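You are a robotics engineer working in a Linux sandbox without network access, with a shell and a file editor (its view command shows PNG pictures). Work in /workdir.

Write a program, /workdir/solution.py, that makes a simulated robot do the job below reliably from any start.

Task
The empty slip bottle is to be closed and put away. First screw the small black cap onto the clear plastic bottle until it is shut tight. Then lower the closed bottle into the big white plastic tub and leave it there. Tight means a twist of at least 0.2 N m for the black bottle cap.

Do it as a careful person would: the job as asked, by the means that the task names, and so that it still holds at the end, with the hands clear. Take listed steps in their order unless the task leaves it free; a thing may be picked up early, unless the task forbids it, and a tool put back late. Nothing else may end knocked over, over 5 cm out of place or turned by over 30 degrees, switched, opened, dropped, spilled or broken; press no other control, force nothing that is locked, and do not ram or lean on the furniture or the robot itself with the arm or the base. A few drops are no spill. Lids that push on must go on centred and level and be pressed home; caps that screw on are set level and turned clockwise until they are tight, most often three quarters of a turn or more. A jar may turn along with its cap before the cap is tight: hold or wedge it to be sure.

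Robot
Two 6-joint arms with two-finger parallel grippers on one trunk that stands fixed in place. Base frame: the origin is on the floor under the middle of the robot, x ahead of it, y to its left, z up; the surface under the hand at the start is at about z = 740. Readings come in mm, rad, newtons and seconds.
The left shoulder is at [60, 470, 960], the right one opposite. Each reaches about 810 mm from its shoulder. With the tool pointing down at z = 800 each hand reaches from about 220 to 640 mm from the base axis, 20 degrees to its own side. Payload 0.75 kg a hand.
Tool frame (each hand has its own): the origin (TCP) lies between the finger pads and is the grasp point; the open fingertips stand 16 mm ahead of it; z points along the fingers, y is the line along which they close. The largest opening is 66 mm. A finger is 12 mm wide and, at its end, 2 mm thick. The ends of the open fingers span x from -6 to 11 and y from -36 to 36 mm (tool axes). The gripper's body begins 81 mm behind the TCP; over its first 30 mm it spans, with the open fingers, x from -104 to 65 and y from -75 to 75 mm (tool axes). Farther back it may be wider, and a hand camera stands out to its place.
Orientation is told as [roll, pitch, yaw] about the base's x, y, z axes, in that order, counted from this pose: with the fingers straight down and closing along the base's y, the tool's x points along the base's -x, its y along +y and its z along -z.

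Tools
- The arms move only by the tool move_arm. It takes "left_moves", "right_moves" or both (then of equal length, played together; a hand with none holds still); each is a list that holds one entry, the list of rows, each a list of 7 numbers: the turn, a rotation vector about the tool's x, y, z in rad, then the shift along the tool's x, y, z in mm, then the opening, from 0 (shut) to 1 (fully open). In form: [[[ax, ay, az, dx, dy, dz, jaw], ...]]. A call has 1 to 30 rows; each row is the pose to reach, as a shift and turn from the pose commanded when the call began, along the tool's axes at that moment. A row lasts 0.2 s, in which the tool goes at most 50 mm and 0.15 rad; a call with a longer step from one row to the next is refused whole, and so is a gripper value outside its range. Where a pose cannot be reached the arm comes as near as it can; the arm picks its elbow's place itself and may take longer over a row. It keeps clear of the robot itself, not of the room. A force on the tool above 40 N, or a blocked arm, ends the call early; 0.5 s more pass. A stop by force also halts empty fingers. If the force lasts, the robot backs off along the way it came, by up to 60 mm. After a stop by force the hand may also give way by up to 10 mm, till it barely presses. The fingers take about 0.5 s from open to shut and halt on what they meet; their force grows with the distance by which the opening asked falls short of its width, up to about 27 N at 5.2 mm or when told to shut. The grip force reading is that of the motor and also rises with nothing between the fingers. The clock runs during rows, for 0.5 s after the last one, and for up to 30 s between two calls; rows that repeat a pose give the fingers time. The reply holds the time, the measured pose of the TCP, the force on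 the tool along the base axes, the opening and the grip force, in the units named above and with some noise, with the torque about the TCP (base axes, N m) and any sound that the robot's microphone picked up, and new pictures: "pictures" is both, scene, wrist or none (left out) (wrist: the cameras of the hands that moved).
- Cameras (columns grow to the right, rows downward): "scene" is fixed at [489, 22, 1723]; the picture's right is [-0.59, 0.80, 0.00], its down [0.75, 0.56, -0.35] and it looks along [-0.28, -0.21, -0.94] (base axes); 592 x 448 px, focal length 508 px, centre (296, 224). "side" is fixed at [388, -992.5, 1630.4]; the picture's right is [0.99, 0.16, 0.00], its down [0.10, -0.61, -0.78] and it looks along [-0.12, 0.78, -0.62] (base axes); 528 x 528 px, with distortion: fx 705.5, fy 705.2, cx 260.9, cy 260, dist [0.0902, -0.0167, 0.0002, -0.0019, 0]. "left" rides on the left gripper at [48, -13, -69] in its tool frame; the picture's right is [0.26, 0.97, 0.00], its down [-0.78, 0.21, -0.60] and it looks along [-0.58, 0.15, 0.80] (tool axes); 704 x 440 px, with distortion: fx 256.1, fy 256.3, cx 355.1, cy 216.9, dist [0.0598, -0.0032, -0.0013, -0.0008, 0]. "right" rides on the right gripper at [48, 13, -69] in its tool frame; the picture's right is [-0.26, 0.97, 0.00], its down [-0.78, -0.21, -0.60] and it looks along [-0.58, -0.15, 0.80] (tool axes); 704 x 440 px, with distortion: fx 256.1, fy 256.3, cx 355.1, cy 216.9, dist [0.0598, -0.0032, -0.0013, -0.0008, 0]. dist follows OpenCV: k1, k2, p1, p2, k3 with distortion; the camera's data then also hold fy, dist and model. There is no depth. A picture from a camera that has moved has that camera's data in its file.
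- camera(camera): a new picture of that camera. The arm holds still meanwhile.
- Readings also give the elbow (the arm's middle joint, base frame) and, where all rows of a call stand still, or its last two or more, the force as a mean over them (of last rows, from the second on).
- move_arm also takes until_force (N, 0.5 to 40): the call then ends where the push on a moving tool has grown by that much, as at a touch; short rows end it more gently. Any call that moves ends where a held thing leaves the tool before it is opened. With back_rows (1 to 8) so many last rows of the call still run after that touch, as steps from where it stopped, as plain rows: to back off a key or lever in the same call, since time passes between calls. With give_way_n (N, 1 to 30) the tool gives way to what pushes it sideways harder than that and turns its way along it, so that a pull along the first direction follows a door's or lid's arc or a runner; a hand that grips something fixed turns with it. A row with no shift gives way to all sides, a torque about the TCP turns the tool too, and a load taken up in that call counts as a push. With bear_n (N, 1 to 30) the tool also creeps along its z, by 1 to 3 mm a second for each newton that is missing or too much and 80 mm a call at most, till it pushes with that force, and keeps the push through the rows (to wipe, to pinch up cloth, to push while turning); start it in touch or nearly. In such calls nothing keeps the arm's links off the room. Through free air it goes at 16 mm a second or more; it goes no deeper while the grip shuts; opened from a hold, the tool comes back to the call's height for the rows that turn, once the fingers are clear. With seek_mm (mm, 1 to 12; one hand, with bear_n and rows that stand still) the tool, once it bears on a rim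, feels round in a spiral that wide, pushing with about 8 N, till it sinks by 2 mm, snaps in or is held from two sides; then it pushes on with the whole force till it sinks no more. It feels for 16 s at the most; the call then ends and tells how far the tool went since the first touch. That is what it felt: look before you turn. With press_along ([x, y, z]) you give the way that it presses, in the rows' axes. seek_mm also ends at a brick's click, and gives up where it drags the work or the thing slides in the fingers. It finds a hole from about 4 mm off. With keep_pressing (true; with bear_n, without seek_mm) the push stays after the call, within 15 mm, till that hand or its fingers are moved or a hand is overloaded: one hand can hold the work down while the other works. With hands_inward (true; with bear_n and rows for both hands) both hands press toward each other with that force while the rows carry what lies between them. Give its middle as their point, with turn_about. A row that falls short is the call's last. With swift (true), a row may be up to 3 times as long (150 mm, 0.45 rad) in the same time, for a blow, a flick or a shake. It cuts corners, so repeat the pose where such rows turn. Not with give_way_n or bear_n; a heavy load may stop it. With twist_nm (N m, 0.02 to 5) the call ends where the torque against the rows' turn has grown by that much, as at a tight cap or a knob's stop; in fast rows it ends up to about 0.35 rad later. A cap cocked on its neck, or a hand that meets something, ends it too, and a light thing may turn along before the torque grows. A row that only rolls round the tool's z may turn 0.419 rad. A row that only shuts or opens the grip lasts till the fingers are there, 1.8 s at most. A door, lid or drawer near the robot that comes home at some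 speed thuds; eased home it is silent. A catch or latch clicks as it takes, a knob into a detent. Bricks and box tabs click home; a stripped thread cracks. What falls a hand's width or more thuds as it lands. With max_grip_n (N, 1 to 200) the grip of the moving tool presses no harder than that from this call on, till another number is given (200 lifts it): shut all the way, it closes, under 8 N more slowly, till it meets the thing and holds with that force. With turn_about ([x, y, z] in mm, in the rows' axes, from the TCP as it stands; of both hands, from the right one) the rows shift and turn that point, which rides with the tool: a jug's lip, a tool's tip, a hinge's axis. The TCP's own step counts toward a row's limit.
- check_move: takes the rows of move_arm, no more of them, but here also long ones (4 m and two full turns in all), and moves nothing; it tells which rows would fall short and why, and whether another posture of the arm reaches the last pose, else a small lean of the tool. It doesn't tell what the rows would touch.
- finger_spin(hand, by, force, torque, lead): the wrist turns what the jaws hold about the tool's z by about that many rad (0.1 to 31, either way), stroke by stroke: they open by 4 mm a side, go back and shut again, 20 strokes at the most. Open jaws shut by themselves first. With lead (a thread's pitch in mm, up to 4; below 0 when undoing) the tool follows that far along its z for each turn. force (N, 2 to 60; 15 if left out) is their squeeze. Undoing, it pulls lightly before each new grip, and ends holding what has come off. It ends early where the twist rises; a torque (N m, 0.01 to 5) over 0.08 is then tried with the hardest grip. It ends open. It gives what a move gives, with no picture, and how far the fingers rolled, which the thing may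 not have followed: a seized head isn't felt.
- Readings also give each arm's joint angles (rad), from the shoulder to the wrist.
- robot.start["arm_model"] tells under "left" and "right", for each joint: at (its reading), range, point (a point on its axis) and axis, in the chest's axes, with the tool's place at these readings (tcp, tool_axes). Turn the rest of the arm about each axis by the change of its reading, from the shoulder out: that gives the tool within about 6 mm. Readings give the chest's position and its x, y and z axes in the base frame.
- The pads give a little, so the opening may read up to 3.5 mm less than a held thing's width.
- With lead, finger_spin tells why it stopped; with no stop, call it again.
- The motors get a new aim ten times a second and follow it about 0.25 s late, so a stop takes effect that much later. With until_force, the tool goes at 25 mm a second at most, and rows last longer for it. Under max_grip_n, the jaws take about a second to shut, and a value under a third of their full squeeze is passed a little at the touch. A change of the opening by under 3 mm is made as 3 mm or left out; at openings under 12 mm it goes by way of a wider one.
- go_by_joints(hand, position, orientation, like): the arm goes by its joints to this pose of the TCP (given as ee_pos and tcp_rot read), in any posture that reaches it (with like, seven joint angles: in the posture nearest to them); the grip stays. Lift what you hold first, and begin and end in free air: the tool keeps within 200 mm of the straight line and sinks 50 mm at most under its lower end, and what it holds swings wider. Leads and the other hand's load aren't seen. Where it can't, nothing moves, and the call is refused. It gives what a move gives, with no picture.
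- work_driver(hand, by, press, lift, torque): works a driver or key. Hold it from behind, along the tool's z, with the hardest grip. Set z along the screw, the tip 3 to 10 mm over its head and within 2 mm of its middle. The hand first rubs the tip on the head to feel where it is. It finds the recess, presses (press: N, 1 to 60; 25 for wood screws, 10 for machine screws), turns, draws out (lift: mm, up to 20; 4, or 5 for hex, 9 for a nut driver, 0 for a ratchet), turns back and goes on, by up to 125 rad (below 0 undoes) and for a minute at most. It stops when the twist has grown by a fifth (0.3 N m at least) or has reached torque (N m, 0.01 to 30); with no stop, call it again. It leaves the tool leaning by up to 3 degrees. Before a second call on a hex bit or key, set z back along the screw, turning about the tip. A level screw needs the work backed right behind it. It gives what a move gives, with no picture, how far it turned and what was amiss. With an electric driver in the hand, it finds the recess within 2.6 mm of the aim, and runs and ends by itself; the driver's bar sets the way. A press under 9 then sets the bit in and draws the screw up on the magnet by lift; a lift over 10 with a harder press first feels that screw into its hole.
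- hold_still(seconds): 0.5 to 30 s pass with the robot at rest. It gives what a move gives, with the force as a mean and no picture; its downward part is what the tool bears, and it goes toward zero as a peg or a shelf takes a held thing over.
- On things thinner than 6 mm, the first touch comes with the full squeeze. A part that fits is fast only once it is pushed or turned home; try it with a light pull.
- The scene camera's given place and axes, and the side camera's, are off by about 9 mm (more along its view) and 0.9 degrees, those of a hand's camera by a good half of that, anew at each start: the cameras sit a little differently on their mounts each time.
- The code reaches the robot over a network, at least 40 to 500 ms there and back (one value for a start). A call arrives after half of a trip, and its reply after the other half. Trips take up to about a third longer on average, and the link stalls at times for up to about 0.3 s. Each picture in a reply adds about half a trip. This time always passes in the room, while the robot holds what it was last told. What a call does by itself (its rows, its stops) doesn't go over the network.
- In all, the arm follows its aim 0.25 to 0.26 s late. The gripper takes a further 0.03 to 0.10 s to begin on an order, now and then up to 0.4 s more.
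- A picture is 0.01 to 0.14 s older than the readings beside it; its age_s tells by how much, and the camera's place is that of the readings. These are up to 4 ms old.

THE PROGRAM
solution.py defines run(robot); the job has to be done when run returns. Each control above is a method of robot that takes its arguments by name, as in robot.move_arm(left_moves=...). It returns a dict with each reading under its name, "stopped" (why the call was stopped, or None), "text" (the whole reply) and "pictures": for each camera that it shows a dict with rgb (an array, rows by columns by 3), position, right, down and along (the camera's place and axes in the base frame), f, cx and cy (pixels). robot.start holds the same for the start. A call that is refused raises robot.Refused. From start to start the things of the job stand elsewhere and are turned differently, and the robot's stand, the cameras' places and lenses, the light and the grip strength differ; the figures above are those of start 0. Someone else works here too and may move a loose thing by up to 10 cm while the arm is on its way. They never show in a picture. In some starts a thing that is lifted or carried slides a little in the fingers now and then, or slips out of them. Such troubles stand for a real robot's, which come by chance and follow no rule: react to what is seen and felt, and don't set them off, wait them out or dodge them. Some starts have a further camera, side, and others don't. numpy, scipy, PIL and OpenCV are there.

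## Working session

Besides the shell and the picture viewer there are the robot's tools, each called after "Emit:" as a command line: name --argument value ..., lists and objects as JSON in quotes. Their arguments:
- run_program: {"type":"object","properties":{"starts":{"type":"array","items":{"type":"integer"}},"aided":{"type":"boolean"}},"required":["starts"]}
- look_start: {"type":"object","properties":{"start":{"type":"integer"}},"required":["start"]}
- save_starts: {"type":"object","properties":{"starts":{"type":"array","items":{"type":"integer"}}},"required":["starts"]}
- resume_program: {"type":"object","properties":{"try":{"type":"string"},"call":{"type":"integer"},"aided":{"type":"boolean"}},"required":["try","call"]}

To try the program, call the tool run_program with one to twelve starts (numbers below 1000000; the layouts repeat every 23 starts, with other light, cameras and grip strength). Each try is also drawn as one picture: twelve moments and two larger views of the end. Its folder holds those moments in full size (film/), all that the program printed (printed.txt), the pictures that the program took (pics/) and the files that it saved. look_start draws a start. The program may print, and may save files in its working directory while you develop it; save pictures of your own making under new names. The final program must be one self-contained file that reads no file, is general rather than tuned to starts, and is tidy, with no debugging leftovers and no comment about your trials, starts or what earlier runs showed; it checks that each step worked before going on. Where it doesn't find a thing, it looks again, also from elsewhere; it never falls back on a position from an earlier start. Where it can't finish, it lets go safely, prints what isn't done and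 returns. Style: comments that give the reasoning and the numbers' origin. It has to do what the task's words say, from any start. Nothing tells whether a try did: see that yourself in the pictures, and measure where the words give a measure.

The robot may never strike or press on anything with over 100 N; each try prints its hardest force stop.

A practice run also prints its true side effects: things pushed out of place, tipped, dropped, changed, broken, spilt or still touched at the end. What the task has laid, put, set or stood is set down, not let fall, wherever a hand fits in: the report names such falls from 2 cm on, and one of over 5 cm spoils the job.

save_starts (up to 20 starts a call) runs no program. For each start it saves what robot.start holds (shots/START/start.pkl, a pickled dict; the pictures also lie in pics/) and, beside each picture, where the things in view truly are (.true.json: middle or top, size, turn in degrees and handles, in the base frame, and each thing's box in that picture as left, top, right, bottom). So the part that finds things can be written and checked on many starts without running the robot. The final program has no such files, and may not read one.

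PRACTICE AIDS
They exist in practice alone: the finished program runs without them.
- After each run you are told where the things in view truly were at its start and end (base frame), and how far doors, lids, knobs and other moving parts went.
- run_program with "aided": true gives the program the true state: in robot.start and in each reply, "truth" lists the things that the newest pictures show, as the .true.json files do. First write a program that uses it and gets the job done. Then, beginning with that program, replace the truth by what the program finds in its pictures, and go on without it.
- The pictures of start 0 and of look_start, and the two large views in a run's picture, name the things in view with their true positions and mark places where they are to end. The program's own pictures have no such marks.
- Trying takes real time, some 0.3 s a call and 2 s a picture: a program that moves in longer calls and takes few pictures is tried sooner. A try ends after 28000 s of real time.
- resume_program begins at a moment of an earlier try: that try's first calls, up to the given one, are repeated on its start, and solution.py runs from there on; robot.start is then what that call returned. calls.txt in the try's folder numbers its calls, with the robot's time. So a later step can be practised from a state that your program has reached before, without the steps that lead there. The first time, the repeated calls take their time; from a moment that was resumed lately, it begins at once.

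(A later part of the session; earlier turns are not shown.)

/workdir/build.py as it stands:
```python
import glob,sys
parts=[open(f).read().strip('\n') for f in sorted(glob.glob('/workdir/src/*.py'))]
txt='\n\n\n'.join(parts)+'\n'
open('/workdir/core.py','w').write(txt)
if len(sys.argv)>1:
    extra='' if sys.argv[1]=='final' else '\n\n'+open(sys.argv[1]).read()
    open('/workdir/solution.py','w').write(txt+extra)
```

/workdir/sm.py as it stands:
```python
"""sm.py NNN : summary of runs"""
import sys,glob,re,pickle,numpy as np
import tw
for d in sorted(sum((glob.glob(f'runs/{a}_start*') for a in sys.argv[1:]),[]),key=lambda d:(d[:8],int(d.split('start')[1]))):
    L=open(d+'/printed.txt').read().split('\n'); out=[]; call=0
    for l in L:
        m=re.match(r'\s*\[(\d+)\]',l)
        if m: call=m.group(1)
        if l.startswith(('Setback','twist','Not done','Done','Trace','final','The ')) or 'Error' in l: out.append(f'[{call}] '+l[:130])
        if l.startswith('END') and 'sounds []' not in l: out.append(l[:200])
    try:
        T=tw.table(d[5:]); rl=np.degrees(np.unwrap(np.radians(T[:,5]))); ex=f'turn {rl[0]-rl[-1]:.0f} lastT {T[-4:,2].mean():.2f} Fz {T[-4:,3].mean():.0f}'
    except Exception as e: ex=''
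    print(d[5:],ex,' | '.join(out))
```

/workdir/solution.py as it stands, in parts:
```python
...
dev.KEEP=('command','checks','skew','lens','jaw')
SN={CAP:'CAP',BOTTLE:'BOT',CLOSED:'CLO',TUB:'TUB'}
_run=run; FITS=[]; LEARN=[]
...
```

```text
                                                                                                                                                                                                                                                                                                                                                                                                                                                                                                                                                                                                                                                                                                                                                                                                                                                                                                                                                                                                                                                                                                                                                                                                                                                                                                                                              
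Traceback (most recent call last):
  File "solution.py", line 1318, in run
    try: _run(r)
         ~~~~^^^
  File "solution.py", line 1255, in run
    job.work()
    ~~~~~~~~^^
  File "solution.py", line 1234, in work
    self.stow()
    ~~~~~~~~~^^
  File "solution.py", line 1302, in g
    return f(self,*a,**k)
  File "solution.py", line 1189, in stow
    self.expect(arm, bottle.look(by_cap=True), TUB, spread, 0.02)
                     ~~~~~~~~~~~^^^^^^^^^^^^^
  File "solution.py", line 1277, in g
    try: out=f(self,*a,**k)
             ~^^^^^^^^^^^^^
  File "solution.py", line 674, in look
    found = view.fit(shape, guess, (4, 2, 4), (0.004, 0.04, 0.004), 12, axes)
  File "solution.py", line 1311, in fit
    out=f0(self,shape,guess,*a,**k); FITS.append((n(),SN[shape],self.eye.copy(),self.axes.copy(),out.foot,out.axis,out.score,out.share)); return out
                                                      ~~^^^^^^^
KeyError: <<run_path>.Shape object at 0x7f7e59d911d0>

start 29: the program crashed; ended at 256 s after 150 calls; force stops 0; side effects: slip bottle/cap is still touched; picture: runs/017_start29/film.png
truly, at the start (base frame, mm): slip bottle middle [354.0, -43.0, 804.0], turned 115.0 degrees; reclaim tub middle [531.0, -218.0, 805.0], turned 73.0 degrees; black bottle cap middle [360.0, 140.0, 747.0], turned -90.0 degrees; wire scoring tool middle [473.0, 259.0, 746.0], turned -86.0 degrees
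truly, at the end (base frame, mm): slip bottle middle [531.0, -216.0, 960.0], turned 178.0 degrees; reclaim tub middle [531.0, -218.0, 805.0], turned 73.0 degrees; black bottle cap middle [533.0, -216.0, 1020.0], turned 103.0 degrees; slip jar middle [729.0, -117.0, 806.0], turned -92.0 degrees; slip brush middle [468.0, 470.0, 746.0], turned -93.0 degrees; smooth glass jar middle [861.0, -287.0, 803.0], turned -106.0 degrees; wooden spoon middle [512.0, 400.0, 747.0], turned -89.0 degrees; wire scoring tool middle [473.0, 259.0, 746.0], turned -86.0 degrees
                                                                                                                                                                                                                                                                                                                                                                                                                                                                                                                                                                                                                                                                                                                                                                                                                                                                                                                                                                                                                                                                                                                                                                                                                                                                                                                                              
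Traceback (most recent call last):
  File "solution.py", line 1318, in run
    try: _run(r)
         ~~~~^^^
  File "solution.py", line 1255, in run
    job.work()
    ~~~~~~~~^^
  File "solution.py", line 1234, in work
    self.stow()
    ~~~~~~~~~^^
  File "solution.py", line 1302, in g
    return f(self,*a,**k)
  File "solution.py", line 1189, in stow
    self.expect(arm, bottle.look(by_cap=True), TUB, spread, 0.02)
                     ~~~~~~~~~~~^^^^^^^^^^^^^
  File "solution.py", line 1277, in g
    try: out=f(self,*a,**k)
             ~^^^^^^^^^^^^^
  File "solution.py", line 674, in look
    found = view.fit(shape, guess, (4, 2, 4), (0.004, 0.04, 0.004), 12, axes)
  File "solution.py", line 1311, in fit
    out=f0(self,shape,guess,*a,**k); FITS.append((n(),SN[shape],self.eye.copy(),self.axes.copy(),out.foot,out.axis,out.score,out.share)); return out
                                                      ~~^^^^^^^
KeyError: <<run_path>.Shape object at 0x7f9a719911d0>

start 30: the program crashed; ended at 227 s after 120 calls; force stops 0; side effects: slip bottle/cap is still touched; picture: runs/017_start30/film.png
truly, at the start (base frame, mm): slip bottle middle [350.0, -14.0, 804.0], turned 127.0 degrees; reclaim tub middle [522.0, -326.0, 805.0], turned -73.0 degrees; black bottle cap middle [360.0, 90.0, 747.0], turned -90.0 degrees; wire scoring tool middle [473.0, 209.0, 746.0], turned -86.0 degrees
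truly, at the end (base frame, mm): slip bottle middle [533.0, -320.0, 963.0], turned 25.0 degrees; reclaim tub middle [522.0, -326.0, 805.0], turned -73.0 degrees; black bottle cap middle [533.0, -321.0, 1024.0], turned -46.0 degrees; slip jar middle [729.0, -167.0, 806.0], turned -92.0 degrees; slip brush middle [468.0, 420.0, 746.0], turned -93.0 degrees; smooth glass jar middle [860.0, -337.0, 803.0], turned -106.0 degrees; wooden spoon middle [512.0, 350.0, 747.0], turned -89.0 degrees; wire scoring tool middle [473.0, 209.0, 746.0], turned -86.0 degrees
                                                                                                                                                                                                                                                                                                                                                                                                                                                                                                                                                                                                                                                                                                                                                                                                                                                                                                                                                                                                                                                                                                                                                                                                                                                                                                                                              
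Traceback (most recent call last):
  File "solution.py", line 1318, in run
    try: _run(r)
         ~~~~^^^
  File "solution.py", line 1255, in run
    job.work()
    ~~~~~~~~^^
  File "solution.py", line 1234, in work
    self.stow()
    ~~~~~~~~~^^
  File "solution.py", line 1302, in g
    return f(self,*a,**k)
  File "solution.py", line 1189, in stow
    self.expect(arm, bottle.look(by_cap=True), TUB, spread, 0.02)
                     ~~~~~~~~~~~^^^^^^^^^^^^^
  File "solution.py", line 1277, in g
    try: out=f(self,*a,**k)
             ~^^^^^^^^^^^^^
  File "solution.py", line 674, in look
    found = view.fit(shape, guess, (4, 2, 4), (0.004, 0.04, 0.004), 12, axes)
  File "solution.py", line 1311, in fit
    out=f0(self,shape,guess,*a,**k); FITS.append((n(),SN[shape],self.eye.copy(),self.axes.copy(),out.foot,out.axis,out.score,out.share)); return out
                                                      ~~^^^^^^^
KeyError: <<run_path>.Shape object at 0x7f235d6891d0>

start 31: the program crashed; ended at 257 s after 125 calls; force stops 0; side effects: slip bottle/cap is still touched; picture: runs/017_start31/film.png
truly, at the start (base frame, mm): slip bottle middle [391.0, -11.0, 804.0], turned -179.0 degrees; reclaim tub middle [410.0, -251.0, 805.0], turned -44.0 degrees; black bottle cap middle [410.0, 90.0, 747.0], turned -90.0 degrees; wire scoring tool middle [523.0, 209.0, 746.0], turned -86.0 degrees
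truly, at the end (base frame, mm): slip bottle middle [417.0, -254.0, 967.0], turned -40.0 degrees; reclaim tub middle [410.0, -251.0, 805.0], turned -44.0 degrees; black bottle cap middle [416.0, -254.0, 1027.0], turned -148.0 degrees; slip brush middle [518.0, 420.0, 746.0], turned -93.0 degrees; slip jar middle [779.0, -167.0, 806.0], turned -92.0 degrees
                                                                                                                                                                                                                                                                                                                                                                                                                                                                                                                                                                                                                                                                                                                                                                                                                                                                                                                                                                                                                                                                                                                                                                                                                                                                                                                                              
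Traceback (most recent call last):
  File "solution.py", line 1318, in run
    try: _run(r)
         ~~~~^^^
  File "solution.py", line 1255, in run
    job.work()
    ~~~~~~~~^^
  File "solution.py", line 1234, in work
    self.stow()
    ~~~~~~~~~^^
  File "solution.py", line 1302, in g
    return f(self,*a,**k)
  File "solution.py", line 1189, in stow
    self.expect(arm, bottle.look(by_cap=True), TUB, spread, 0.02)
                     ~~~~~~~~~~~^^^^^^^^^^^^^
  File "solution.py", line 1277, in g
    try: out=f(self,*a,**k)
             ~^^^^^^^^^^^^^
  File "solution.py", line 674, in look
    found = view.fit(shape, guess, (4, 2, 4), (0.004, 0.04, 0.004), 12, axes)
  File "solution.py", line 1311, in fit
    out=f0(self,shape,guess,*a,**k); FITS.append((n(),SN[shape],self.eye.copy(),self.axes.copy(),out.foot,out.axis,out.score,out.share)); return out
                                                      ~~^^^^^^^
KeyError: <<run_path>.Shape object at 0x7ff28f98d1d0>

start 32: the program crashed; ended at 252 s after 130 calls; force stops 0; side effects: slip bottle/cap is still touched; picture: runs/017_start32/film.png
truly, at the start (base frame, mm): slip bottle middle [285.0, 96.0, 804.0], turned -1.0 degrees; reclaim tub middle [414.0, -137.0, 805.0], turned -96.0 degrees; black bottle cap middle [360.0, 140.0, 747.0], turned -90.0 degrees; wire scoring tool middle [473.0, 259.0, 746.0], turned -86.0 degrees; wooden spoon middle [512.0, 400.0, 747.0], turned -89.0 degrees
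truly, at the end (base frame, mm): slip bottle middle [401.0, -135.0, 967.0], turned 174.0 degrees; reclaim tub middle [414.0, -137.0, 805.0], turned -96.0 degrees; black bottle cap middle [400.0, -135.0, 1027.0], turned -122.0 degrees; slip brush middle [468.0, 470.0, 746.0], turned -93.0 degrees; slip jar middle [729.0, -117.0, 806.0], turned -92.0 degrees; wire scoring tool middle [473.0, 259.0, 746.0], turned -86.0 degrees; wooden spoon middle [512.0, 400.0, 747.0], turned -89.0 degrees
                                                                                                                                                                                                                                                                                                                                                                                                                                                                                                                                                                                                                                                                                                                                                                                                                                                                                                                                                                                                                                                                                                                                                                                                                                                                                                                                              
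Traceback (most recent call last):
  File "solution.py", line 1318, in run
    try: _run(r)
         ~~~~^^^
  File "solution.py", line 1255, in run
    job.work()
    ~~~~~~~~^^
  File "solution.py", line 1234, in work
    self.stow()
    ~~~~~~~~~^^
  File "solution.py", line 1302, in g
    return f(self,*a,**k)
  File "solution.py", line 1189, in stow
    self.expect(arm, bottle.look(by_cap=True), TUB, spread, 0.02)
                     ~~~~~~~~~~~^^^^^^^^^^^^^
  File "solution.py", line 1277, in g
    try: out=f(self,*a,**k)
             ~^^^^^^^^^^^^^
  File "solution.py", line 674, in look
    found = view.fit(shape, guess, (4, 2, 4), (0.004, 0.04, 0.004), 12, axes)
  File "solution.py", line 1311, in fit
    out=f0(self,shape,guess,*a,**k); FITS.append((n(),SN[shape],self.eye.copy(),self.axes.copy(),out.foot,out.axis,out.score,out.share)); return out
                                                      ~~^^^^^^^
KeyError: <<run_path>.Shape object at 0x7f27dff8d1d0>

start 33: the program crashed; ended at 248 s after 118 calls; force stops 0; side effects: slip bottle/cap is still touched; picture: runs/017_start33/film.png
truly, at the start (base frame, mm): slip bottle middle [484.0, 96.0, 804.0], turned -75.0 degrees; reclaim tub middle [491.0, -126.0, 805.0], turned -3.0 degrees; black bottle cap middle [360.0, 190.0, 747.0], turned -90.0 degrees
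truly, at the end (base frame, mm): slip bottle middle [491.0, -132.0, 962.0], turned -170.0 degrees; reclaim tub middle [491.0, -126.0, 805.0], turned -3.0 degrees; black bottle cap middle [491.0, -133.0, 1022.0], turned 93.0 degrees; slip jar middle [729.0, -67.0, 806.0], turned -92.0 degrees; wire scoring tool middle [473.0, 309.0, 746.0], turned -86.0 degrees; slip brush middle [468.0, 520.0, 746.0], turned -93.0 degrees; wooden spoon middle [512.0, 450.0, 747.0], turned -89.0 degrees
                                                                                                                                                                                                                                                                                                                                                                                                                                                                                                                                                                                                                                                                                                                                                                                                                                                                                                                                                                                                                                                                                                                                                                                                                                                                                                                                              
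Traceback (most recent call last):
  File "solution.py", line 1318, in run
    try: _run(r)
         ~~~~^^^
  File "solution.py", line 1255, in run
    job.work()
    ~~~~~~~~^^
  File "solution.py", line 1234, in work
    self.stow()
    ~~~~~~~~~^^
  File "solution.py", line 1302, in g
    return f(self,*a,**k)
  File "solution.py", line 1189, in stow
    self.expect(arm, bottle.look(by_cap=True), TUB, spread, 0.02)
                     ~~~~~~~~~~~^^^^^^^^^^^^^
  File "solution.py", line 1277, in g
    try: out=f(self,*a,**k)
             ~^^^^^^^^^^^^^
  File "solution.py", line 674, in look
    found = view.fit(shape, guess, (4, 2, 4), (0.004, 0.04, 0.004), 12, axes)
  File "solution.py", line 1311, in fit
    out=f0(self,shape,guess,*a,**k); FITS.append((n(),SN[shape],self.eye.copy(),self.axes.copy(),out.foot,out.axis,out.score,out.share)); return out
                                                      ~~^^^^^^^
KeyError: <<run_path>.Shape object at 0x7f0199e8d1d0>

start 34: the program crashed; ended at 175 s after 99 calls; force stops 0; side effects: slip bottle/cap is still touched; picture: runs/017_start34/film.png
truly, at the start (base frame, mm): slip bottle middle [288.0, 7.0, 804.0], turned -58.0 degrees; reclaim tub middle [453.0, -212.0, 805.0], turned -125.0 degrees; black bottle cap middle [360.0, 140.0, 747.0], turned -90.0 degrees; wire scoring tool middle [473.0, 259.0, 746.0], turned -86.0 degrees
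truly, at the end (base frame, mm): slip bottle middle [448.0, -206.0, 961.0], turned -136.0 degrees; reclaim tub middle [453.0, -212.0, 805.0], turned -125.0 degrees; black bottle cap middle [449.0, -205.0, 1022.0], turned -21.0 degrees; slip jar middle [729.0, -117.0, 806.0], turned -92.0 degrees; slip brush middle [468.0, 470.0, 746.0], turned -93.0 degrees; wire scoring tool middle [473.0, 259.0, 746.0], turned -86.0 degrees; wooden spoon middle [512.0, 400.0, 747.0], turned -89.0 degrees
                                                                                                                                                                                                                                                                                                                                                                                                                                                                                                                                                                                                                                                                                                                                                                                                                                                                                                                                                                                                                                                                                                                                                                                                                                                                                                                                              
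Traceback (most recent call last):
  File "solution.py", line 1318, in run
    try: _run(r)
         ~~~~^^^
  File "solution.py", line 1255, in run
    job.work()
    ~~~~~~~~^^
  File "solution.py", line 1234, in work
    self.stow()
    ~~~~~~~~~^^
  File "solution.py", line 1302, in g
    return f(self,*a,**k)
  File "solution.py", line 1189, in stow
    self.expect(arm, bottle.look(by_cap=True), TUB, spread, 0.02)
                     ~~~~~~~~~~~^^^^^^^^^^^^^
  File "solution.py", line 1277, in g
    try: out=f(self,*a,**k)
             ~^^^^^^^^^^^^^
  File "solution.py", line 674, in look
    found = view.fit(shape, guess, (4, 2, 4), (0.004, 0.04, 0.004), 12, axes)
  File "solution.py", line 1311, in fit
    out=f0(self,shape,guess,*a,**k); FITS.append((n(),SN[shape],self.eye.copy(),self.axes.copy(),out.foot,out.axis,out.score,out.share)); return out
                                                      ~~^^^^^^^
KeyError: <<run_path>.Shape object at 0x7fba98c891d0>

start 35: the program crashed; ended at 279 s after 122 calls; force stops 1, the hardest at 40 N; side effects: slip bottle/cap is still touched; picture: runs/017_start35/film.png
truly, at the start (base frame, mm): slip bottle middle [498.0, -19.0, 804.0], turned -26.0 degrees; reclaim tub middle [463.0, -208.0, 805.0], turned -42.0 degrees; black bottle cap middle [410.0, 140.0, 747.0], turned -90.0 degrees; wire scoring tool middle [523.0, 259.0, 746.0], turned -86.0 degrees
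truly, at the end (base frame, mm): slip bottle middle [472.0, -205.0, 966.0], turned -111.0 degrees; reclaim tub middle [463.0, -208.0, 805.0], turned -42.0 degrees; black bottle cap middle [470.0, -206.0, 1026.0], turned -43.0 degrees; slip jar middle [779.0, -117.0, 806.0], turned -92.0 degrees; slip brush middle [518.0, 470.0, 746.0], turned -93.0 degrees; wire scoring tool middle [523.0, 259.0, 746.0], turned -86.0 degrees; wooden spoon middle [562.0, 400.0, 747.0], turned -89.0 degrees
                                                                                                                                                                                                                                                                                                                                                                                                                                                                                                                                                                                                                                                                                                                                                                                                                                                                                                                                                                                                                                                                                                                                                                                                                                                                                                                                              
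Traceback (most recent call last):
  File "solution.py", line 1318, in run
    try: _run(r)
         ~~~~^^^
  File "solution.py", line 1255, in run
    job.work()
    ~~~~~~~~^^
  File "solution.py", line 1234, in work
    self.stow()
    ~~~~~~~~~^^
  File "solution.py", line 1302, in g
    return f(self,*a,**k)
  File "solution.py", line 1189, in stow
    self.expect(arm, bottle.look(by_cap=True), TUB, spread, 0.02)
                     ~~~~~~~~~~~^^^^^^^^^^^^^
  File "solution.py", line 1277, in g
    try: out=f(self,*a,**k)
             ~^^^^^^^^^^^^^
  File "solution.py", line 674, in look
    found = view.fit(shape, guess, (4, 2, 4), (0.004, 0.04, 0.004), 12, axes)
  File "solution.py", line 1311, in fit
    out=f0(self,shape,guess,*a,**k); FITS.append((n(),SN[shape],self.eye.copy(),self.axes.copy(),out.foot,out.axis,out.score,out.share)); return out
                                                      ~~^^^^^^^
KeyError: <<run_path>.Shape object at 0x7f6dee08d1d0>

start 20: the program crashed; ended at 234 s after 137 calls; force stops 0; side effects: slip bottle/cap is still touched; picture: runs/017_start20/film.png
truly, at the start (base frame, mm): slip bottle middle [321.0, 29.0, 804.0], turned -65.0 degrees; reclaim tub middle [370.0, -149.0, 805.0], turned -22.0 degrees; black bottle cap middle [360.0, 140.0, 747.0], turned -90.0 degrees; wire scoring tool middle [473.0, 259.0, 746.0], turned -86.0 degrees
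truly, at the end (base frame, mm): slip bottle middle [361.0, -138.0, 964.0], turned -18.0 degrees; reclaim tub middle [370.0, -149.0, 805.0], turned -22.0 degrees; black bottle cap middle [361.0, -139.0, 1024.0], turned -134.0 degrees; slip brush middle [468.0, 470.0, 746.0], turned -93.0 degrees; wooden spoon middle [512.0, 400.0, 747.0], turned -89.0 degrees; wire scoring tool middle [473.0, 259.0, 746.0], turned -86.0 degrees; slip jar middle [729.0, -117.0, 806.0], turned -92.0 degrees
                                                                                                                                                                                                                                                                                                                                                                                                                                                                                                                                                                                                                                                                                                                                                                                                                                                                                                                                                                                                                                                                                                                                                                                                                                                                                                                                              
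Traceback (most recent call last):
  File "solution.py", line 1318, in run
    try: _run(r)
         ~~~~^^^
  File "solution.py", line 1255, in run
    job.work()
    ~~~~~~~~^^
  File "solution.py", line 1234, in work
    self.stow()
    ~~~~~~~~~^^
  File "solution.py", line 1302, in g
    return f(self,*a,**k)
  File "solution.py", line 1189, in stow
    self.expect(arm, bottle.look(by_cap=True), TUB, spread, 0.02)
                     ~~~~~~~~~~~^^^^^^^^^^^^^
  File "solution.py", line 1277, in g
    try: out=f(self,*a,**k)
             ~^^^^^^^^^^^^^
  File "solution.py", line 674, in look
    found = view.fit(shape, guess, (4, 2, 4), (0.004, 0.04, 0.004), 12, axes)
  File "solution.py", line 1311, in fit
    out=f0(self,shape,guess,*a,**k); FITS.append((n(),SN[shape],self.eye.copy(),self.axes.copy(),out.foot,out.axis,out.score,out.share)); return out
                                                      ~~^^^^^^^
KeyError: <<run_path>.Shape object at 0x7fc2c05911d0>
```

```bash
cd /workdir; sed -i "s/SN={CAP:'CAP',/SN={SHINY_CAP:'SHI',CAP:'CAP',/; s/,SN\[shape\],self.eye/,SN.get(shape,'?'),self.eye/" wrap.py; sed -i "s/SH={'CAP':CAP,/SH={'SHI':SHINY_CAP,'CAP':CAP,/" fv.py; export OMP_NUM_THREADS=1; python3 sm.py 017; python3 pool.py 017; python3 ev.py 017; grep -h glance runs/017_start*/printed.txt | grep -v BOT | cut -c1-90
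```

```text
017_start20 turn 317 lastT 0.31 Fz 26 [84] twist 0.23 N m, cap at 118.3 mm, tilt 2.2 | [115] twist 0.26 N m, cap at 117.9 mm, tilt 2.5 | [134]   !! look: KeyError(<<run_path>.Shape object at 0x7fc2c05911d0>) | [134] Traceback (most recent call last): | [134] KeyError: <<run_path>.Shape object at 0x7fc2c05911d0>
017_start25 turn 319 lastT 0.32 Fz 30 [83] twist 0.28 N m, cap at 121.1 mm, tilt 3.7 | [118]   !! look: KeyError(<<run_path>.Shape object at 0x7f450a78d1d0>) | [118] Traceback (most recent call last): | [118] KeyError: <<run_path>.Shape object at 0x7f450a78d1d0>
017_start26 turn 318 lastT 0.32 Fz 28 [86] twist 0.29 N m, cap at 117.9 mm, tilt 1.8 | [106]   !! look: KeyError(<<run_path>.Shape object at 0x7faf798851d0>) | [106] Traceback (most recent call last): | [106] KeyError: <<run_path>.Shape object at 0x7faf798851d0>
017_start27 turn 323 lastT 0.35 Fz 27 [75] twist 0.24 N m, cap at 116.8 mm, tilt 1.9 | [100] twist 0.27 N m, cap at 116.7 mm, tilt 2.0 | [120]   !! look: KeyError(<<run_path>.Shape object at 0x7f22a36891d0>) | [120] Traceback (most recent call last): | [120] KeyError: <<run_path>.Shape object at 0x7f22a36891d0>
017_start28 turn 316 lastT 0.29 Fz 26 [93] twist 0.25 N m, cap at 118.7 mm, tilt 1.8 | [119] twist 0.27 N m, cap at 117.7 mm, tilt 1.5 | [135]   !! look: KeyError(<<run_path>.Shape object at 0x7f7e59d911d0>) | [135] Traceback (most recent call last): | [135] KeyError: <<run_path>.Shape object at 0x7f7e59d911d0>
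017_start29 turn 320 lastT 0.33 Fz 27 [103] twist 0.24 N m, cap at 118.2 mm, tilt 2.8 | [127] twist 0.29 N m, cap at 118.2 mm, tilt 2.3 | [147]   !! look: KeyError(<<run_path>.Shape object at 0x7f9a719911d0>) | [147] Traceback (most recent call last): | [147] KeyError: <<run_path>.Shape object at 0x7f9a719911d0>
017_start30 turn 320 lastT 0.33 Fz 26 [101] twist 0.29 N m, cap at 117.4 mm, tilt 2.1 | [117]   !! look: KeyError(<<run_path>.Shape object at 0x7f235d6891d0>) | [117] Traceback (most recent call last): | [117] KeyError: <<run_path>.Shape object at 0x7f235d6891d0>
017_start31 turn 320 lastT 0.31 Fz 31 [107] twist 0.28 N m, cap at 118.2 mm, tilt 2.8 | [122]   !! look: KeyError(<<run_path>.Shape object at 0x7ff28f98d1d0>) | [122] Traceback (most recent call last): | [122] KeyError: <<run_path>.Shape object at 0x7ff28f98d1d0>
017_start32 turn 318 lastT 0.42 Fz 27 [10] Setback: the bottle is not where it was seen before | [108] twist 0.30 N m, cap at 118.9 mm, tilt 2.6 | [127]   !! look: KeyError(<<run_path>.Shape object at 0x7f27dff8d1d0>) | [127] Traceback (most recent call last): | [127] KeyError: <<run_path>.Shape object at 0x7f27dff8d1d0>
017_start33 turn 320 lastT 0.37 Fz 26 [10] Setback: the bottle is not where it was seen before | [80] twist 0.28 N m, cap at 120.3 mm, tilt 1.3 | [115]   !! look: KeyError(<<run_path>.Shape object at 0x7f0199e8d1d0>) | [115] Traceback (most recent call last): | [115] KeyError: <<run_path>.Shape object at 0x7f0199e8d1d0>
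017_start34 turn 318 lastT 0.38 Fz 28 [76] twist 0.29 N m, cap at 117.7 mm, tilt 1.5 | [96]   !! look: KeyError(<<run_path>.Shape object at 0x7fba98c891d0>) | [96] Traceback (most recent call last): | [96] KeyError: <<run_path>.Shape object at 0x7fba98c891d0>
017_start35 turn 319 lastT 0.22 Fz 20 [95] twist 0.25 N m, cap at 117.8 mm, tilt 1.5 | [119]   !! look: KeyError(<<run_path>.Shape object at 0x7f6dee08d1d0>) | [119] Traceback (most recent call last): | [119] KeyError: <<run_path>.Shape object at 0x7f6dee08d1d0>
017_start20 total 350.0 idle 0.046 grip 21 plateau n 26 T 0.212 Fz 23.4 ratio 0.0110 first stroke 315.0 Fmax 30
017_start25 total 354.0 idle 0.035 grip 31 plateau n 19 T 0.246 Fz 28.3 ratio 0.0103 first stroke 313.0 Fmax 33
017_start26 total 353.0 idle 0.019 grip 33 plateau n 5 T 0.289 Fz 26.9 ratio 0.0124 first stroke 303.0 Fmax 34
017_start27 total 356.0 idle 0.080 grip 31 plateau n 15 T 0.232 Fz 25.1 ratio 0.0110 first stroke 315.0 Fmax 35
017_start28 total 349.0 idle 0.059 grip 25 plateau n 22 T 0.241 Fz 25.2 ratio 0.0114 first stroke 318.0 Fmax 31
017_start29 total 352.0 idle 0.042 grip 23 plateau n 25 T 0.244 Fz 25.4 ratio 0.0114 first stroke 316.0 Fmax 31
017_start30 total 353.0 idle 0.056 grip 34 plateau n 5 T 0.289 Fz 27.1 ratio 0.0123 first stroke 316.0 Fmax 37
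017_start31 total 353.0 idle 0.038 grip 31 plateau n 17 T 0.235 Fz 29.1 ratio 0.0096 first stroke 309.0 Fmax 34
017_start32 total 351.0 idle 0.085 grip 22 plateau n 13 T 0.261 Fz 24.4 ratio 0.0125 first stroke 312.0 Fmax 29
017_start33 total 353.0 idle 0.088 grip 32 plateau n 5 T 0.282 Fz 26.1 ratio 0.0125 first stroke 313.0 Fmax 34
017_start34 total 352.0 idle 0.070 grip 33 plateau n 4 T 0.309 Fz 27.7 ratio 0.0128 first stroke 313.0 Fmax 30
017_start35 total 353.0 idle 0.057 grip 29 plateau n 5 T 0.186 Fz 21.0 ratio 0.0110 first stroke 300.0 Fmax 40
017_start20 | max slide 0.4
017_start25 | max slide 0.6
017_start26 | max slide 1.6
017_start27 | max slide 0.3
017_start28 | max slide 0.5
017_start29 | max slide 4.7 | [9 t36] slip bottle [354. -43. 804.]->[410. -17. 804.] tilt 0 L[ 271.  399. 1080.] w66
017_start30 | max slide 0.1
017_start31 | max slide 0.2
017_start32 | max slide 0.6 | [9 t37] slip bottle [285.  96. 804.]->[335.  63. 804.] tilt 0 L[281.  93. 935.] w66 | [10 t38] slip bottle [335.  63. 804.]->[352.  52. 804.] tilt 0 L[281.  93. 935.] w66
017_start33 | max slide 0.1 | [9 t36] slip bottle [484.  96. 804.]->[468. 183. 804.] tilt 0 L[483.  98. 934.] w66
017_start34 | max slide 1.8
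017_start35 | max slide 1.1
  [134] glance [] {'TUB': [361.0, -144.0]}
  [118] glance [] {'TUB': [394.0, -128.0]}
  [106] glance [] {'TUB': [405.0, -243.0]}
  [120] glance [] {'TUB': [418.0, -192.0]}
  [135] glance [] {'TUB': [293.0, -323.0]}
  [147] glance [] {'TUB': [539.0, -216.0]}
  [117] glance [] {'TUB': [529.0, -327.0]}
  [122] glance [] {'TUB': [421.0, -255.0]}
  [127] glance [] {'TUB': [400.0, -129.0]}
  [115] glance [] {'TUB': [486.0, -133.0]}
  [96] glance [] {'TUB': [442.0, -196.0]}
  [119] glance [] {'TUB': [478.0, -202.0]}
```

```bash
cd /workdir && python3 build.py wrap.py && wc -l src/*.py solution.py && cat src/e_job.py
```

```text
    62 src/a_head.py
   353 src/b_vision.py
   263 src/c_arm.py
   147 src/d_plan.py
   431 src/e_job.py
  1322 solution.py
  2578 total
# ---------------------------------------------------------------------------------------
# The job.
# ---------------------------------------------------------------------------------------

TABLE_LOW, TABLE_HIGH = (200, -450), (660, 340)   # all that the hands can get at
# Where a hand waits, and its roll there that turns its camera to the middle of the table.
ASIDE = {"left": ((270, 400, 1080), -0.9), "right": ((270, -430, 1080), 0.9)}
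# Where the hands look from, in turn.
OUTLOOKS = [{"left": (285, 130, 1060), "right": (285, -170, 1060)},
            {"left": (330, 330, 1030), "right": (330, -370, 1030)},
            {"left": (390, 170, 1020), "right": (390, -210, 1020)},
            {"left": (210, 200, 1080), "right": (210, -240, 1080)}]
CLEAR_Z = 930.0      # a TCP at this height passes 40 mm over all three things
LOW_LIFT = 14.0      # what is put aside is lifted just clear of the table
CAP_SEATED = 122.0   # the cap's lower edge over the bottle's foot, as the thread takes it
# The table holds the bottle with about 0.012 N m for each N of pressure. The arm stops by
# itself at a reading of 40 N, of which the joints' friction can make up 9.
RUN_FORCE, TIGHTEN_FORCE = 12.0, 31.0
# 0.2 N m is asked for. The mean of five readings is good to 0.02 N m.
SURE_TWIST, LEAST_TWIST = 0.28, 0.21


class Job:
    """What is known of the things, and the steps that work on them."""

    def __init__(self, robot):
        self.robot = robot
        self.left, self.right = self.arms = [Arm(robot, name) for name in ("left", "right")]
        self.cameras = [name for name in ("scene", "side") if name in robot.start["pictures"]]
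        self.bottle = BOTTLE    # becomes CLOSED once the cap sits on it
        self.places = {}        # shape: foot
        self.doubts = []        # shapes and places at which a close look showed nothing
        self.views = []
        self.surveys = 0
        self.load = None
        self.free_twists = []   # twist readings with the thread running free
        self.twist = 0.0        # the greatest twist that the thread has been given
        self.stowed = False

    def others(self, shape):
        return {other: foot for other, foot in self.places.items() if other is not shape}

    # Looking ------------------------------------------------------------------------------

    def glance(self, votes):
        """Search a new picture of each camera for these things. Returns those that it misses."""
        views = [View(self.robot.camera(camera=name)["pictures"][name]) for name in self.cameras]
        tilts = [0.02] * len(views) + [0.06] * len(self.arms)   # the cameras' errors
        views += [self.load.look() if self.load and arm is self.load.arm else arm.look()
                  for arm in self.arms]
        self.views = views + self.views[:len(views)]
        missing = []
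        for shape, found in votes.items():
            found += [view.search(shape, TABLE_LOW, TABLE_HIGH, tilt=tilt)
                      for view, tilt in zip(views, tilts)]
            place = self.agree(shape, found)
            if place is None:
                missing.append(NAMES[shape])
            else:
                self.places[shape] = place
        return missing

    def survey(self):
        """Find the things that stand on the table, looking from more places if need be."""
        votes = {shape: [] for shape in [self.bottle, TUB, CAP][:3 if self.bottle is BOTTLE else 2]
                 if not (self.load and shape is self.load.shape)}
        self.views = []
        for _ in OUTLOOKS:
            outlook = OUTLOOKS[self.surveys % len(OUTLOOKS)]
            self.surveys += 1
            for arm in self.arms:
                self.travel(arm, np.array(outlook[arm.name], float), DOWNWARD)
            missing = self.glance(votes)
            if not missing:
                return
        raise Setback(f"the {' and the '.join(missing)} cannot be seen")

    def agree(self, shape, votes):
        """The place on which the views agree, to within their errors of about 40 mm."""
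        def support(centre):
            backers = [max((s for s in found if flat(s.foot - centre) < 55),
                           key=Sighting.merit, default=Sighting(centre, UP)) for found in votes]
            weights = np.array([max(s.merit() - 0.35, 1e-6) for s in backers])
            place = on_table(weights @ [s.foot for s in backers] / weights.sum())
            doubts = sum(what is shape and flat(place - foot) < 45 for what, foot in self.doubts)
            return weights.sum() * 0.6 ** doubts, weights.sum(), place

        ranked = sorted((support(s.foot) for found in votes for s in found), key=lambda r: -r[0])
        return ranked[0][2] if ranked and ranked[0][1] > 0.45 else None

    def spot(self, arm, view, shape, spread, tilt):
        """A standing thing, which should be within spread of where it was last seen."""
        place = self.places[shape]
        if spread > 20:
            found = view.search(shape, place[:2] - spread, place[:2] + spread, place[2], tilt=tilt)
        else:
            found = [view.fit(shape, Sighting(place, UP), shift=(8, 8, 8), tilt=tilt)]
        if not (found and found[0].score > LEAST_SCORE and found[0].share > 0.25
                and angle(found[0].axis, UP) < 0.2):
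            return None
        thing = arm.level(view, found[0])
        if flat(thing.foot - place) > 1.5 * spread or abs(thing.foot[2] - TABLE_Z) > 30:
            return None
        self.places[shape] = thing.foot
        return thing

    def expect(self, arm, view, shape, spread, tilt=0.06):
        thing = self.spot(arm, view, shape, spread, tilt)
        if thing is None:
            self.doubts += [(shape, self.places[shape])] * (spread > 20)
            raise Setback(f"the {NAMES[shape]} is not where it was seen before")
        return thing

    # Taking and putting -------------------------------------------------------------------

    def travel(self, arm, tcp, axes, roll=0.0):
        """Go over all things to a pose whose roll is about as given."""
        if arm.tcp[2] < CLEAR_Z - 15:   # back along the fingers, as the hand has come
            arm.move(arm.tcp + arm.axes[:, 2] * (CLEAR_Z - arm.tcp[2]) / arm.axes[2, 2], pace=25)
        if abs(arm.rolled() - roll) > 1.5:   # the shortest turn might cross the joint's stop
            arm.roll(arm.rolled() - roll)
        if np.linalg.norm(tcp - arm.tcp) > 10 or angle(axes[:, 0], arm.axes[:, 0]) > 0.15:
            arm.move(tcp, axes)

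    def step_aside(self, arm):
        place, roll = ASIDE[arm.name]
        self.travel(arm, np.array(place, float), arm.facing(place, roll=roll), roll)

    def reach_for(self, arm, shape, lean=0.0, roll=0.0):
        """Bring the open fingers round a thing, looking again after each step toward it."""
        self.step_aside(self.right if arm is self.left else self.left)
        axes = arm.facing(self.places[shape], lean, roll)

        def aim(back):
            return grip_tcp(shape, self.places[shape], axes) - back * axes[:, 2]

        backs = [HOVER, 28, 0]
        if shape is CAP:   # first over the top of the bottle, which may stand next to it
            backs = [(CLEAR_Z - aim(0)[2]) / np.cos(lean), 90, 32, 0]
        self.travel(arm, aim(backs[0]), axes, roll)
        offset = np.zeros(3)
        # A near miss is tried again from above: a reversal of the shoulder would overshoot.
        for step, back in enumerate(backs + [15, 0] * 2):
            if step:
                arm.move(aim(back) + offset, axes, pace=20 if back else 8, touching=not back)
            view, spread = arm.look(), 12 if step else 45
            # The flat cap tells the upright badly; the bottle does if it is in view.
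            tilt = 0.03 if step else 0.06
            if shape is CAP and self.spot(arm, view, BOTTLE, 45, 0.06):
                tilt = 0.01
            thing = self.expect(arm, view, shape, spread, tilt)
            if clearance(aim(0), axes, self.others(shape)) < 6:
                raise Setback(f"something stands too near the {NAMES[shape]}")
            if not back:
                miss = aim(0) - arm.tcp
                if (np.abs(axes.T @ miss) < (2, 3, 2.5)).all():   # the fingers centre it along y
                    return thing
                offset += np.clip(0.6 * miss, -3, 3)
        if (np.abs(axes.T @ miss) > (4, 6, 4.5)).any():
            raise Setback(f"the hand did not get round the {NAMES[shape]}")
        return thing

    def close_on(self, arm, shape, thing):
        """Shut the fingers. They read 33 mm on the bare neck and 38.5 mm on the cap."""
        load = Load(arm, shape, thing)
        arm.grip(0)
        if shape is CLOSED and 30 < arm.width < 35:
            self.bottle, self.twist, self.places = BOTTLE, 0.0, {}
        if abs(arm.width - (33 if shape is BOTTLE else 38.5)) > 3.5:
            raise Setback(f"the fingers shut to {arm.width:.0f} mm, not on the {NAMES[shape]}")
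        self.load = load

    def let_go(self, arm):
        arm.bear(0)
        self.load = None
        arm.grip(OPEN)

    def take(self, arm, shape, lean=0.0, roll=0.0):
        """Grip a thing, lift it clear of the table and see that it came along."""
        self.close_on(arm, shape, self.reach_for(arm, shape, lean, roll))
        lifted = arm.tcp + LOW_LIFT * UP
        for _ in range(3):   # the grip may have left the arm under strain
            arm.move(lifted, pace=6)
            if arm.tcp[2] > lifted[2] - 5:
                break
        self.load.look()
        if self.load.now().foot[2] < self.load.home[2] + 3:
            raise Setback(f"the {NAMES[shape]} did not come up with the hand")
        return self.load

    def set_down(self):
        """Lower the load to its home till it stands, let go and draw back."""
        load, arm = self.load, self.load.arm
        if not arm.sink(*load.pose(load.home)):
            raise Setback(f"the {NAMES[load.shape]} found nothing to stand on")
        self.let_go(arm)
        self.places[load.shape] = load.now().foot
        arm.move(arm.tcp - 45 * arm.axes[:, 2], pace=15)

    def put_aside(self, shape, drawback):
        """Move a thing over the table to the place with the least drawback."""
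        arm, hold, place = shift_plan(self.arms, shape, on_table(self.places[shape]),
                                      self.others(shape), self.views, drawback)
        load = self.take(arm, shape, *hold)
        load.home = np.r_[place[:2], load.home[2]]
        load.carry(load.home + LOW_LIFT * UP, pace=14)
        load.look()
        self.set_down()
        self.expect(arm, arm.look(), shape, 15)

    # Closing ------------------------------------------------------------------------------

    def spare_reach(self, shape, foot, rise):
        """How much farther out the upright left hand could still work on a thing."""
        axes = self.left.facing(foot)
        return EASY_STRETCH - self.left.stretch(grip_tcp(shape, foot + rise * UP, axes), axes)

    def stow_drawback(self, place):
        plan = stow_plan(self.arms, place, on_table(self.places[TUB]))
        return 250 + flat(place - self.places[TUB]) if plan is None else 150 * plan[1][0]

    def arrange(self):
        """Have cap and bottle where the upright left hand gets at them, and not too close."""
        def apart(place, other):
            # 130 mm leave the hand's rail, 75 mm to a side, 20 mm from the bottle.
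            gap = flat(place - self.places[other]) if other in self.places else np.inf
            return 20 * max(0, 130 - gap)

        def for_cap(place):
            return 20 * max(0, 20 - self.spare_reach(CAP, place, 165)) + apart(place, BOTTLE)

        def for_bottle(place):
            return (20 * max(0, 15 - self.spare_reach(self.bottle, place, HOVER))
                    + apart(place, CAP) + self.stow_drawback(place))

        for _ in range(4):
            loose = CAP in self.places
            if loose and self.spare_reach(CAP, self.places[CAP], 165) < 0:
                self.put_aside(CAP, for_cap)
            elif (self.spare_reach(self.bottle, self.places[self.bottle], HOVER) < 0
                  or loose and cap_roll(self.left, self.places[CAP], self.others(CAP))[1] < 18):
                self.put_aside(self.bottle, for_bottle)
            else:
                return
        raise Setback("cap and bottle could not be brought within reach")

    def set_cap(self):
        """Pick up the cap and lower it onto the neck, with the wrist wound up for a full turn."""
        arm = self.left
        cap = self.take(arm, CAP, roll=cap_roll(arm, self.places[CAP], self.others(CAP))[0])
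        axes = arm.facing(self.places[BOTTLE], roll=ROLL_LIMIT)

        def aim(height):
            return self.places[BOTTLE] + height * UP - axes @ cap.held.foot

        self.travel(arm, aim(BOTTLE_H + 45), axes, ROLL_LIMIT)
        self.expect(arm, cap.look(), BOTTLE, 45)
        for _ in range(6):
            # Coming from above each time keeps the joints' friction the same way round.
            for gap in (24, 14, 5):
                if (angle(cap.held.axis, -UP) > 0.12 or flat(cap.held.foot) > 5
                        or cap.held.foot[2] > 28):
                    raise Setback("the cap sits askew in the fingers")
                arm.move(aim(BOTTLE_H + gap), axes, pace=8)
                bottle = self.expect(arm, cap.look(), BOTTLE, 12, 0.03)
            if flat(cap.now().foot - bottle.at(BOTTLE_H)) > 1.3:
                continue
            stopped = arm.sink(aim(CAP_SEATED), axes, beyond=5, steps=1)
            arm.bear(RUN_FORCE)
            # On the neck's rim it would stay 8 mm higher, and beside it nothing would stop it.
            if stopped and abs(arm.tcp[2] - aim(CAP_SEATED)[2]) < 4:
                self.load, self.bottle = None, CLOSED
                self.places = {CLOSED: self.places[BOTTLE], TUB: self.places[TUB]}
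                return
            arm.move(np.r_[arm.tcp[:2], aim(BOTTLE_H + 10)[2]], pace=5, touching=True)
        raise Setback("the cap did not go down over the neck")

    def run_down(self):
        """One quick stroke of the wrist; the thread needs about 330 degrees to its seat."""
        arm = self.left
        self.free_twists = []
        while arm.rolled() > 0.1 - ROLL_LIMIT:
            arm.roll(min(0.6, arm.rolled() + ROLL_LIMIT), pace=0.3)
            self.free_twists.append(arm.twist)
        self.let_go(arm)
        arm.move(arm.tcp + 30 * UP, pace=15)

    def cap_height(self, view):
        """How high the cap's lower edge is on the bottle, and how far the cap is tilted."""
        place = self.places[CLOSED]
        cap = view.fit(CAP, Sighting(place + CAP_HOME * UP, UP), shift=(4, 4, 5), tilt=0.05)
        view.cover_thing(CAP, cap)
        body = view.fit(BOTTLE, Sighting(place, UP), shift=(4, 4, 5), tilt=0.03)
        return (cap.foot - body.foot) @ body.axis, angle(cap.axis, body.axis)

    def wring(self):
        """One slow stroke in short steps, pressing ever harder, with the twist read at each."""
        arm = self.left
        idle = np.median(self.free_twists or [0.1])   # friction of the wrist and the free thread
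        # The pads carry 1.05 to 1.3 times their squeeze before they slide down the cap, and
        # after 10 mm of that they would rub on the bottle and spoil the measurement.
        press, lowest = min(TIGHTEN_FORCE - 4, 1.05 * arm.squeeze), arm.tcp[2] - 6
        twists, firm = [], 0
        arm.bear(press)
        while self.twist < SURE_TWIST and arm.rolled() > 0.2 - ROLL_LIMIT and arm.tcp[2] > lowest:
            arm.roll(0.2, pace=0.1)
            twists.append(arm.twist - idle)
            self.twist = max(self.twist, sum(twists[-5:]) / 5)
            firm += twists[-1] > 0.14
            if firm >= 5 and self.twist < SURE_TWIST:
                press, firm = min(press + 2, TIGHTEN_FORCE), 0
                arm.bear(press)

    def tighten(self):
        """Turn the cap till the twist is well over what is asked.

        The thread keeps the greatest twist it has had, so it does no harm if the bottle
        slips round on the table; that is also what keeps the thread from being stripped.
        """
        arm = self.left
        for enough in (0.25, 0.23, 0.22, LEAST_TWIST):
            self.close_on(arm, CLOSED, self.reach_for(arm, CLOSED, roll=ROLL_LIMIT))
            with suppress(Halt):   # a stop by force only ends this stroke
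                self.wring()
            self.let_go(arm)
            arm.move(arm.tcp + 30 * UP, pace=15)
            view = arm.look()
            self.expect(arm, view, CLOSED, 20)
            height, tilt = self.cap_height(view)
            print(f"twist {self.twist:.2f} N m, cap at {height:.1f} mm, tilt {np.degrees(tilt):.1f}")
            if self.twist > enough:
                return
        raise Setback("the cap did not get tight")

    # Putting away -------------------------------------------------------------------------

    def stow(self):
        """Lift the bottle by its cap and stand it in the middle of the tub."""
        for _ in range(3):
            tub = on_table(self.places[TUB])
            plan = stow_plan(self.arms, self.places[CLOSED], tub)
            if plan:
                break
            self.put_aside(CLOSED, self.stow_drawback)
        else:
            raise Setback("no hand reaches both the bottle and the tub")
        arm, hold = plan
        bottle = self.take(arm, CLOSED, *hold)
        self.glance({TUB: []})   # the bottle is to pass close by its rim
        if flat(self.places[TUB] - tub) > 30:
            raise Setback("the tub has been moved")
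        bottle.carry(before_tub(bottle.home, tub), pace=25)
        self.places[TUB] = tub
        for rise, spread in ((OVER_RIM, 60), (OVER_RIM - 15, 15)):
            bottle.carry(self.places[TUB] + rise * UP)
            self.expect(arm, bottle.look(by_cap=True), TUB, spread, 0.02)
        bottle.home = self.places[TUB] + TUB_FLOOR * UP
        bottle.carry(bottle.home + 20 * UP)
        bottle.look(by_cap=True)
        self.set_down()
        self.stowed = True
        guess = Sighting(self.places[CLOSED] + CAP_HOME * UP, UP)
        cap = arm.look().fit(SHINY_CAP, guess, shift=(6, 6, 3), tilt=0.03)
        print(f"final cap {cap.score:.2f} {cap.foot - bottle.home} {np.degrees(angle(cap.axis, UP)):.1f}")
        if cap.score < LEAST_SCORE:
            raise Setback("the bottle does not stand where it was let go")

    # The whole ----------------------------------------------------------------------------

    def put_back(self):
        load = self.load
        way = load.now().foot - load.home
        if flat(way) > 40 and way[2] > 60:
            # Whatever was not found may have been moved to where the load came from.
            with suppress(Setback):
                self.survey() if load.shape is CAP else self.glance({TUB: []})
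            others = self.others(load.shape)
            load.home = vacancy(load, others, self.views)
            load.carry(over(load.shape, load.home, others))
        if np.linalg.norm(way) > 1.5 * LOW_LIFT:
            load.carry(load.home + LOW_LIFT * UP)
        self.set_down()

    def empty_hands(self):
        if self.load and self.load.arm.width > 25:
            self.put_back()
        self.load = None
        for arm in self.arms:
            if arm.jaw < 1:
                self.let_go(arm)

    def work(self):
        self.empty_hands()
        self.survey()
        if self.twist < LEAST_TWIST:
            self.arrange()
            if self.bottle is BOTTLE:
                self.set_cap()
                self.run_down()
            self.tighten()
        self.stow()

    def withdraw(self):
        """However far the job has got, end with the hands empty and clear."""
        troubles = Setback, self.robot.Refused
        with suppress(*troubles):
            self.empty_hands()
        for arm in self.arms:
            if self.load and arm is self.load.arm:   # as a last resort, straight down
                with suppress(*troubles):
                    arm.sink(arm.tcp, arm.axes, beyond=10, steps=30)
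            with suppress(*troubles):
                if arm.jaw < 1:
                    self.let_go(arm)
                self.step_aside(arm)


def run(robot):
    job = Job(robot)
    for _ in range(10):
        try:
            job.work()
        except (Setback, robot.Refused) as why:
            print(f"Setback: {why}")
        if job.stowed:
            break
    job.withdraw()
    if job.twist < LEAST_TWIST:
        print("Not done: the cap is not screwed on tight.")
    if not job.stowed:
        print("Not done: the bottle has not been stood in the tub.")
```

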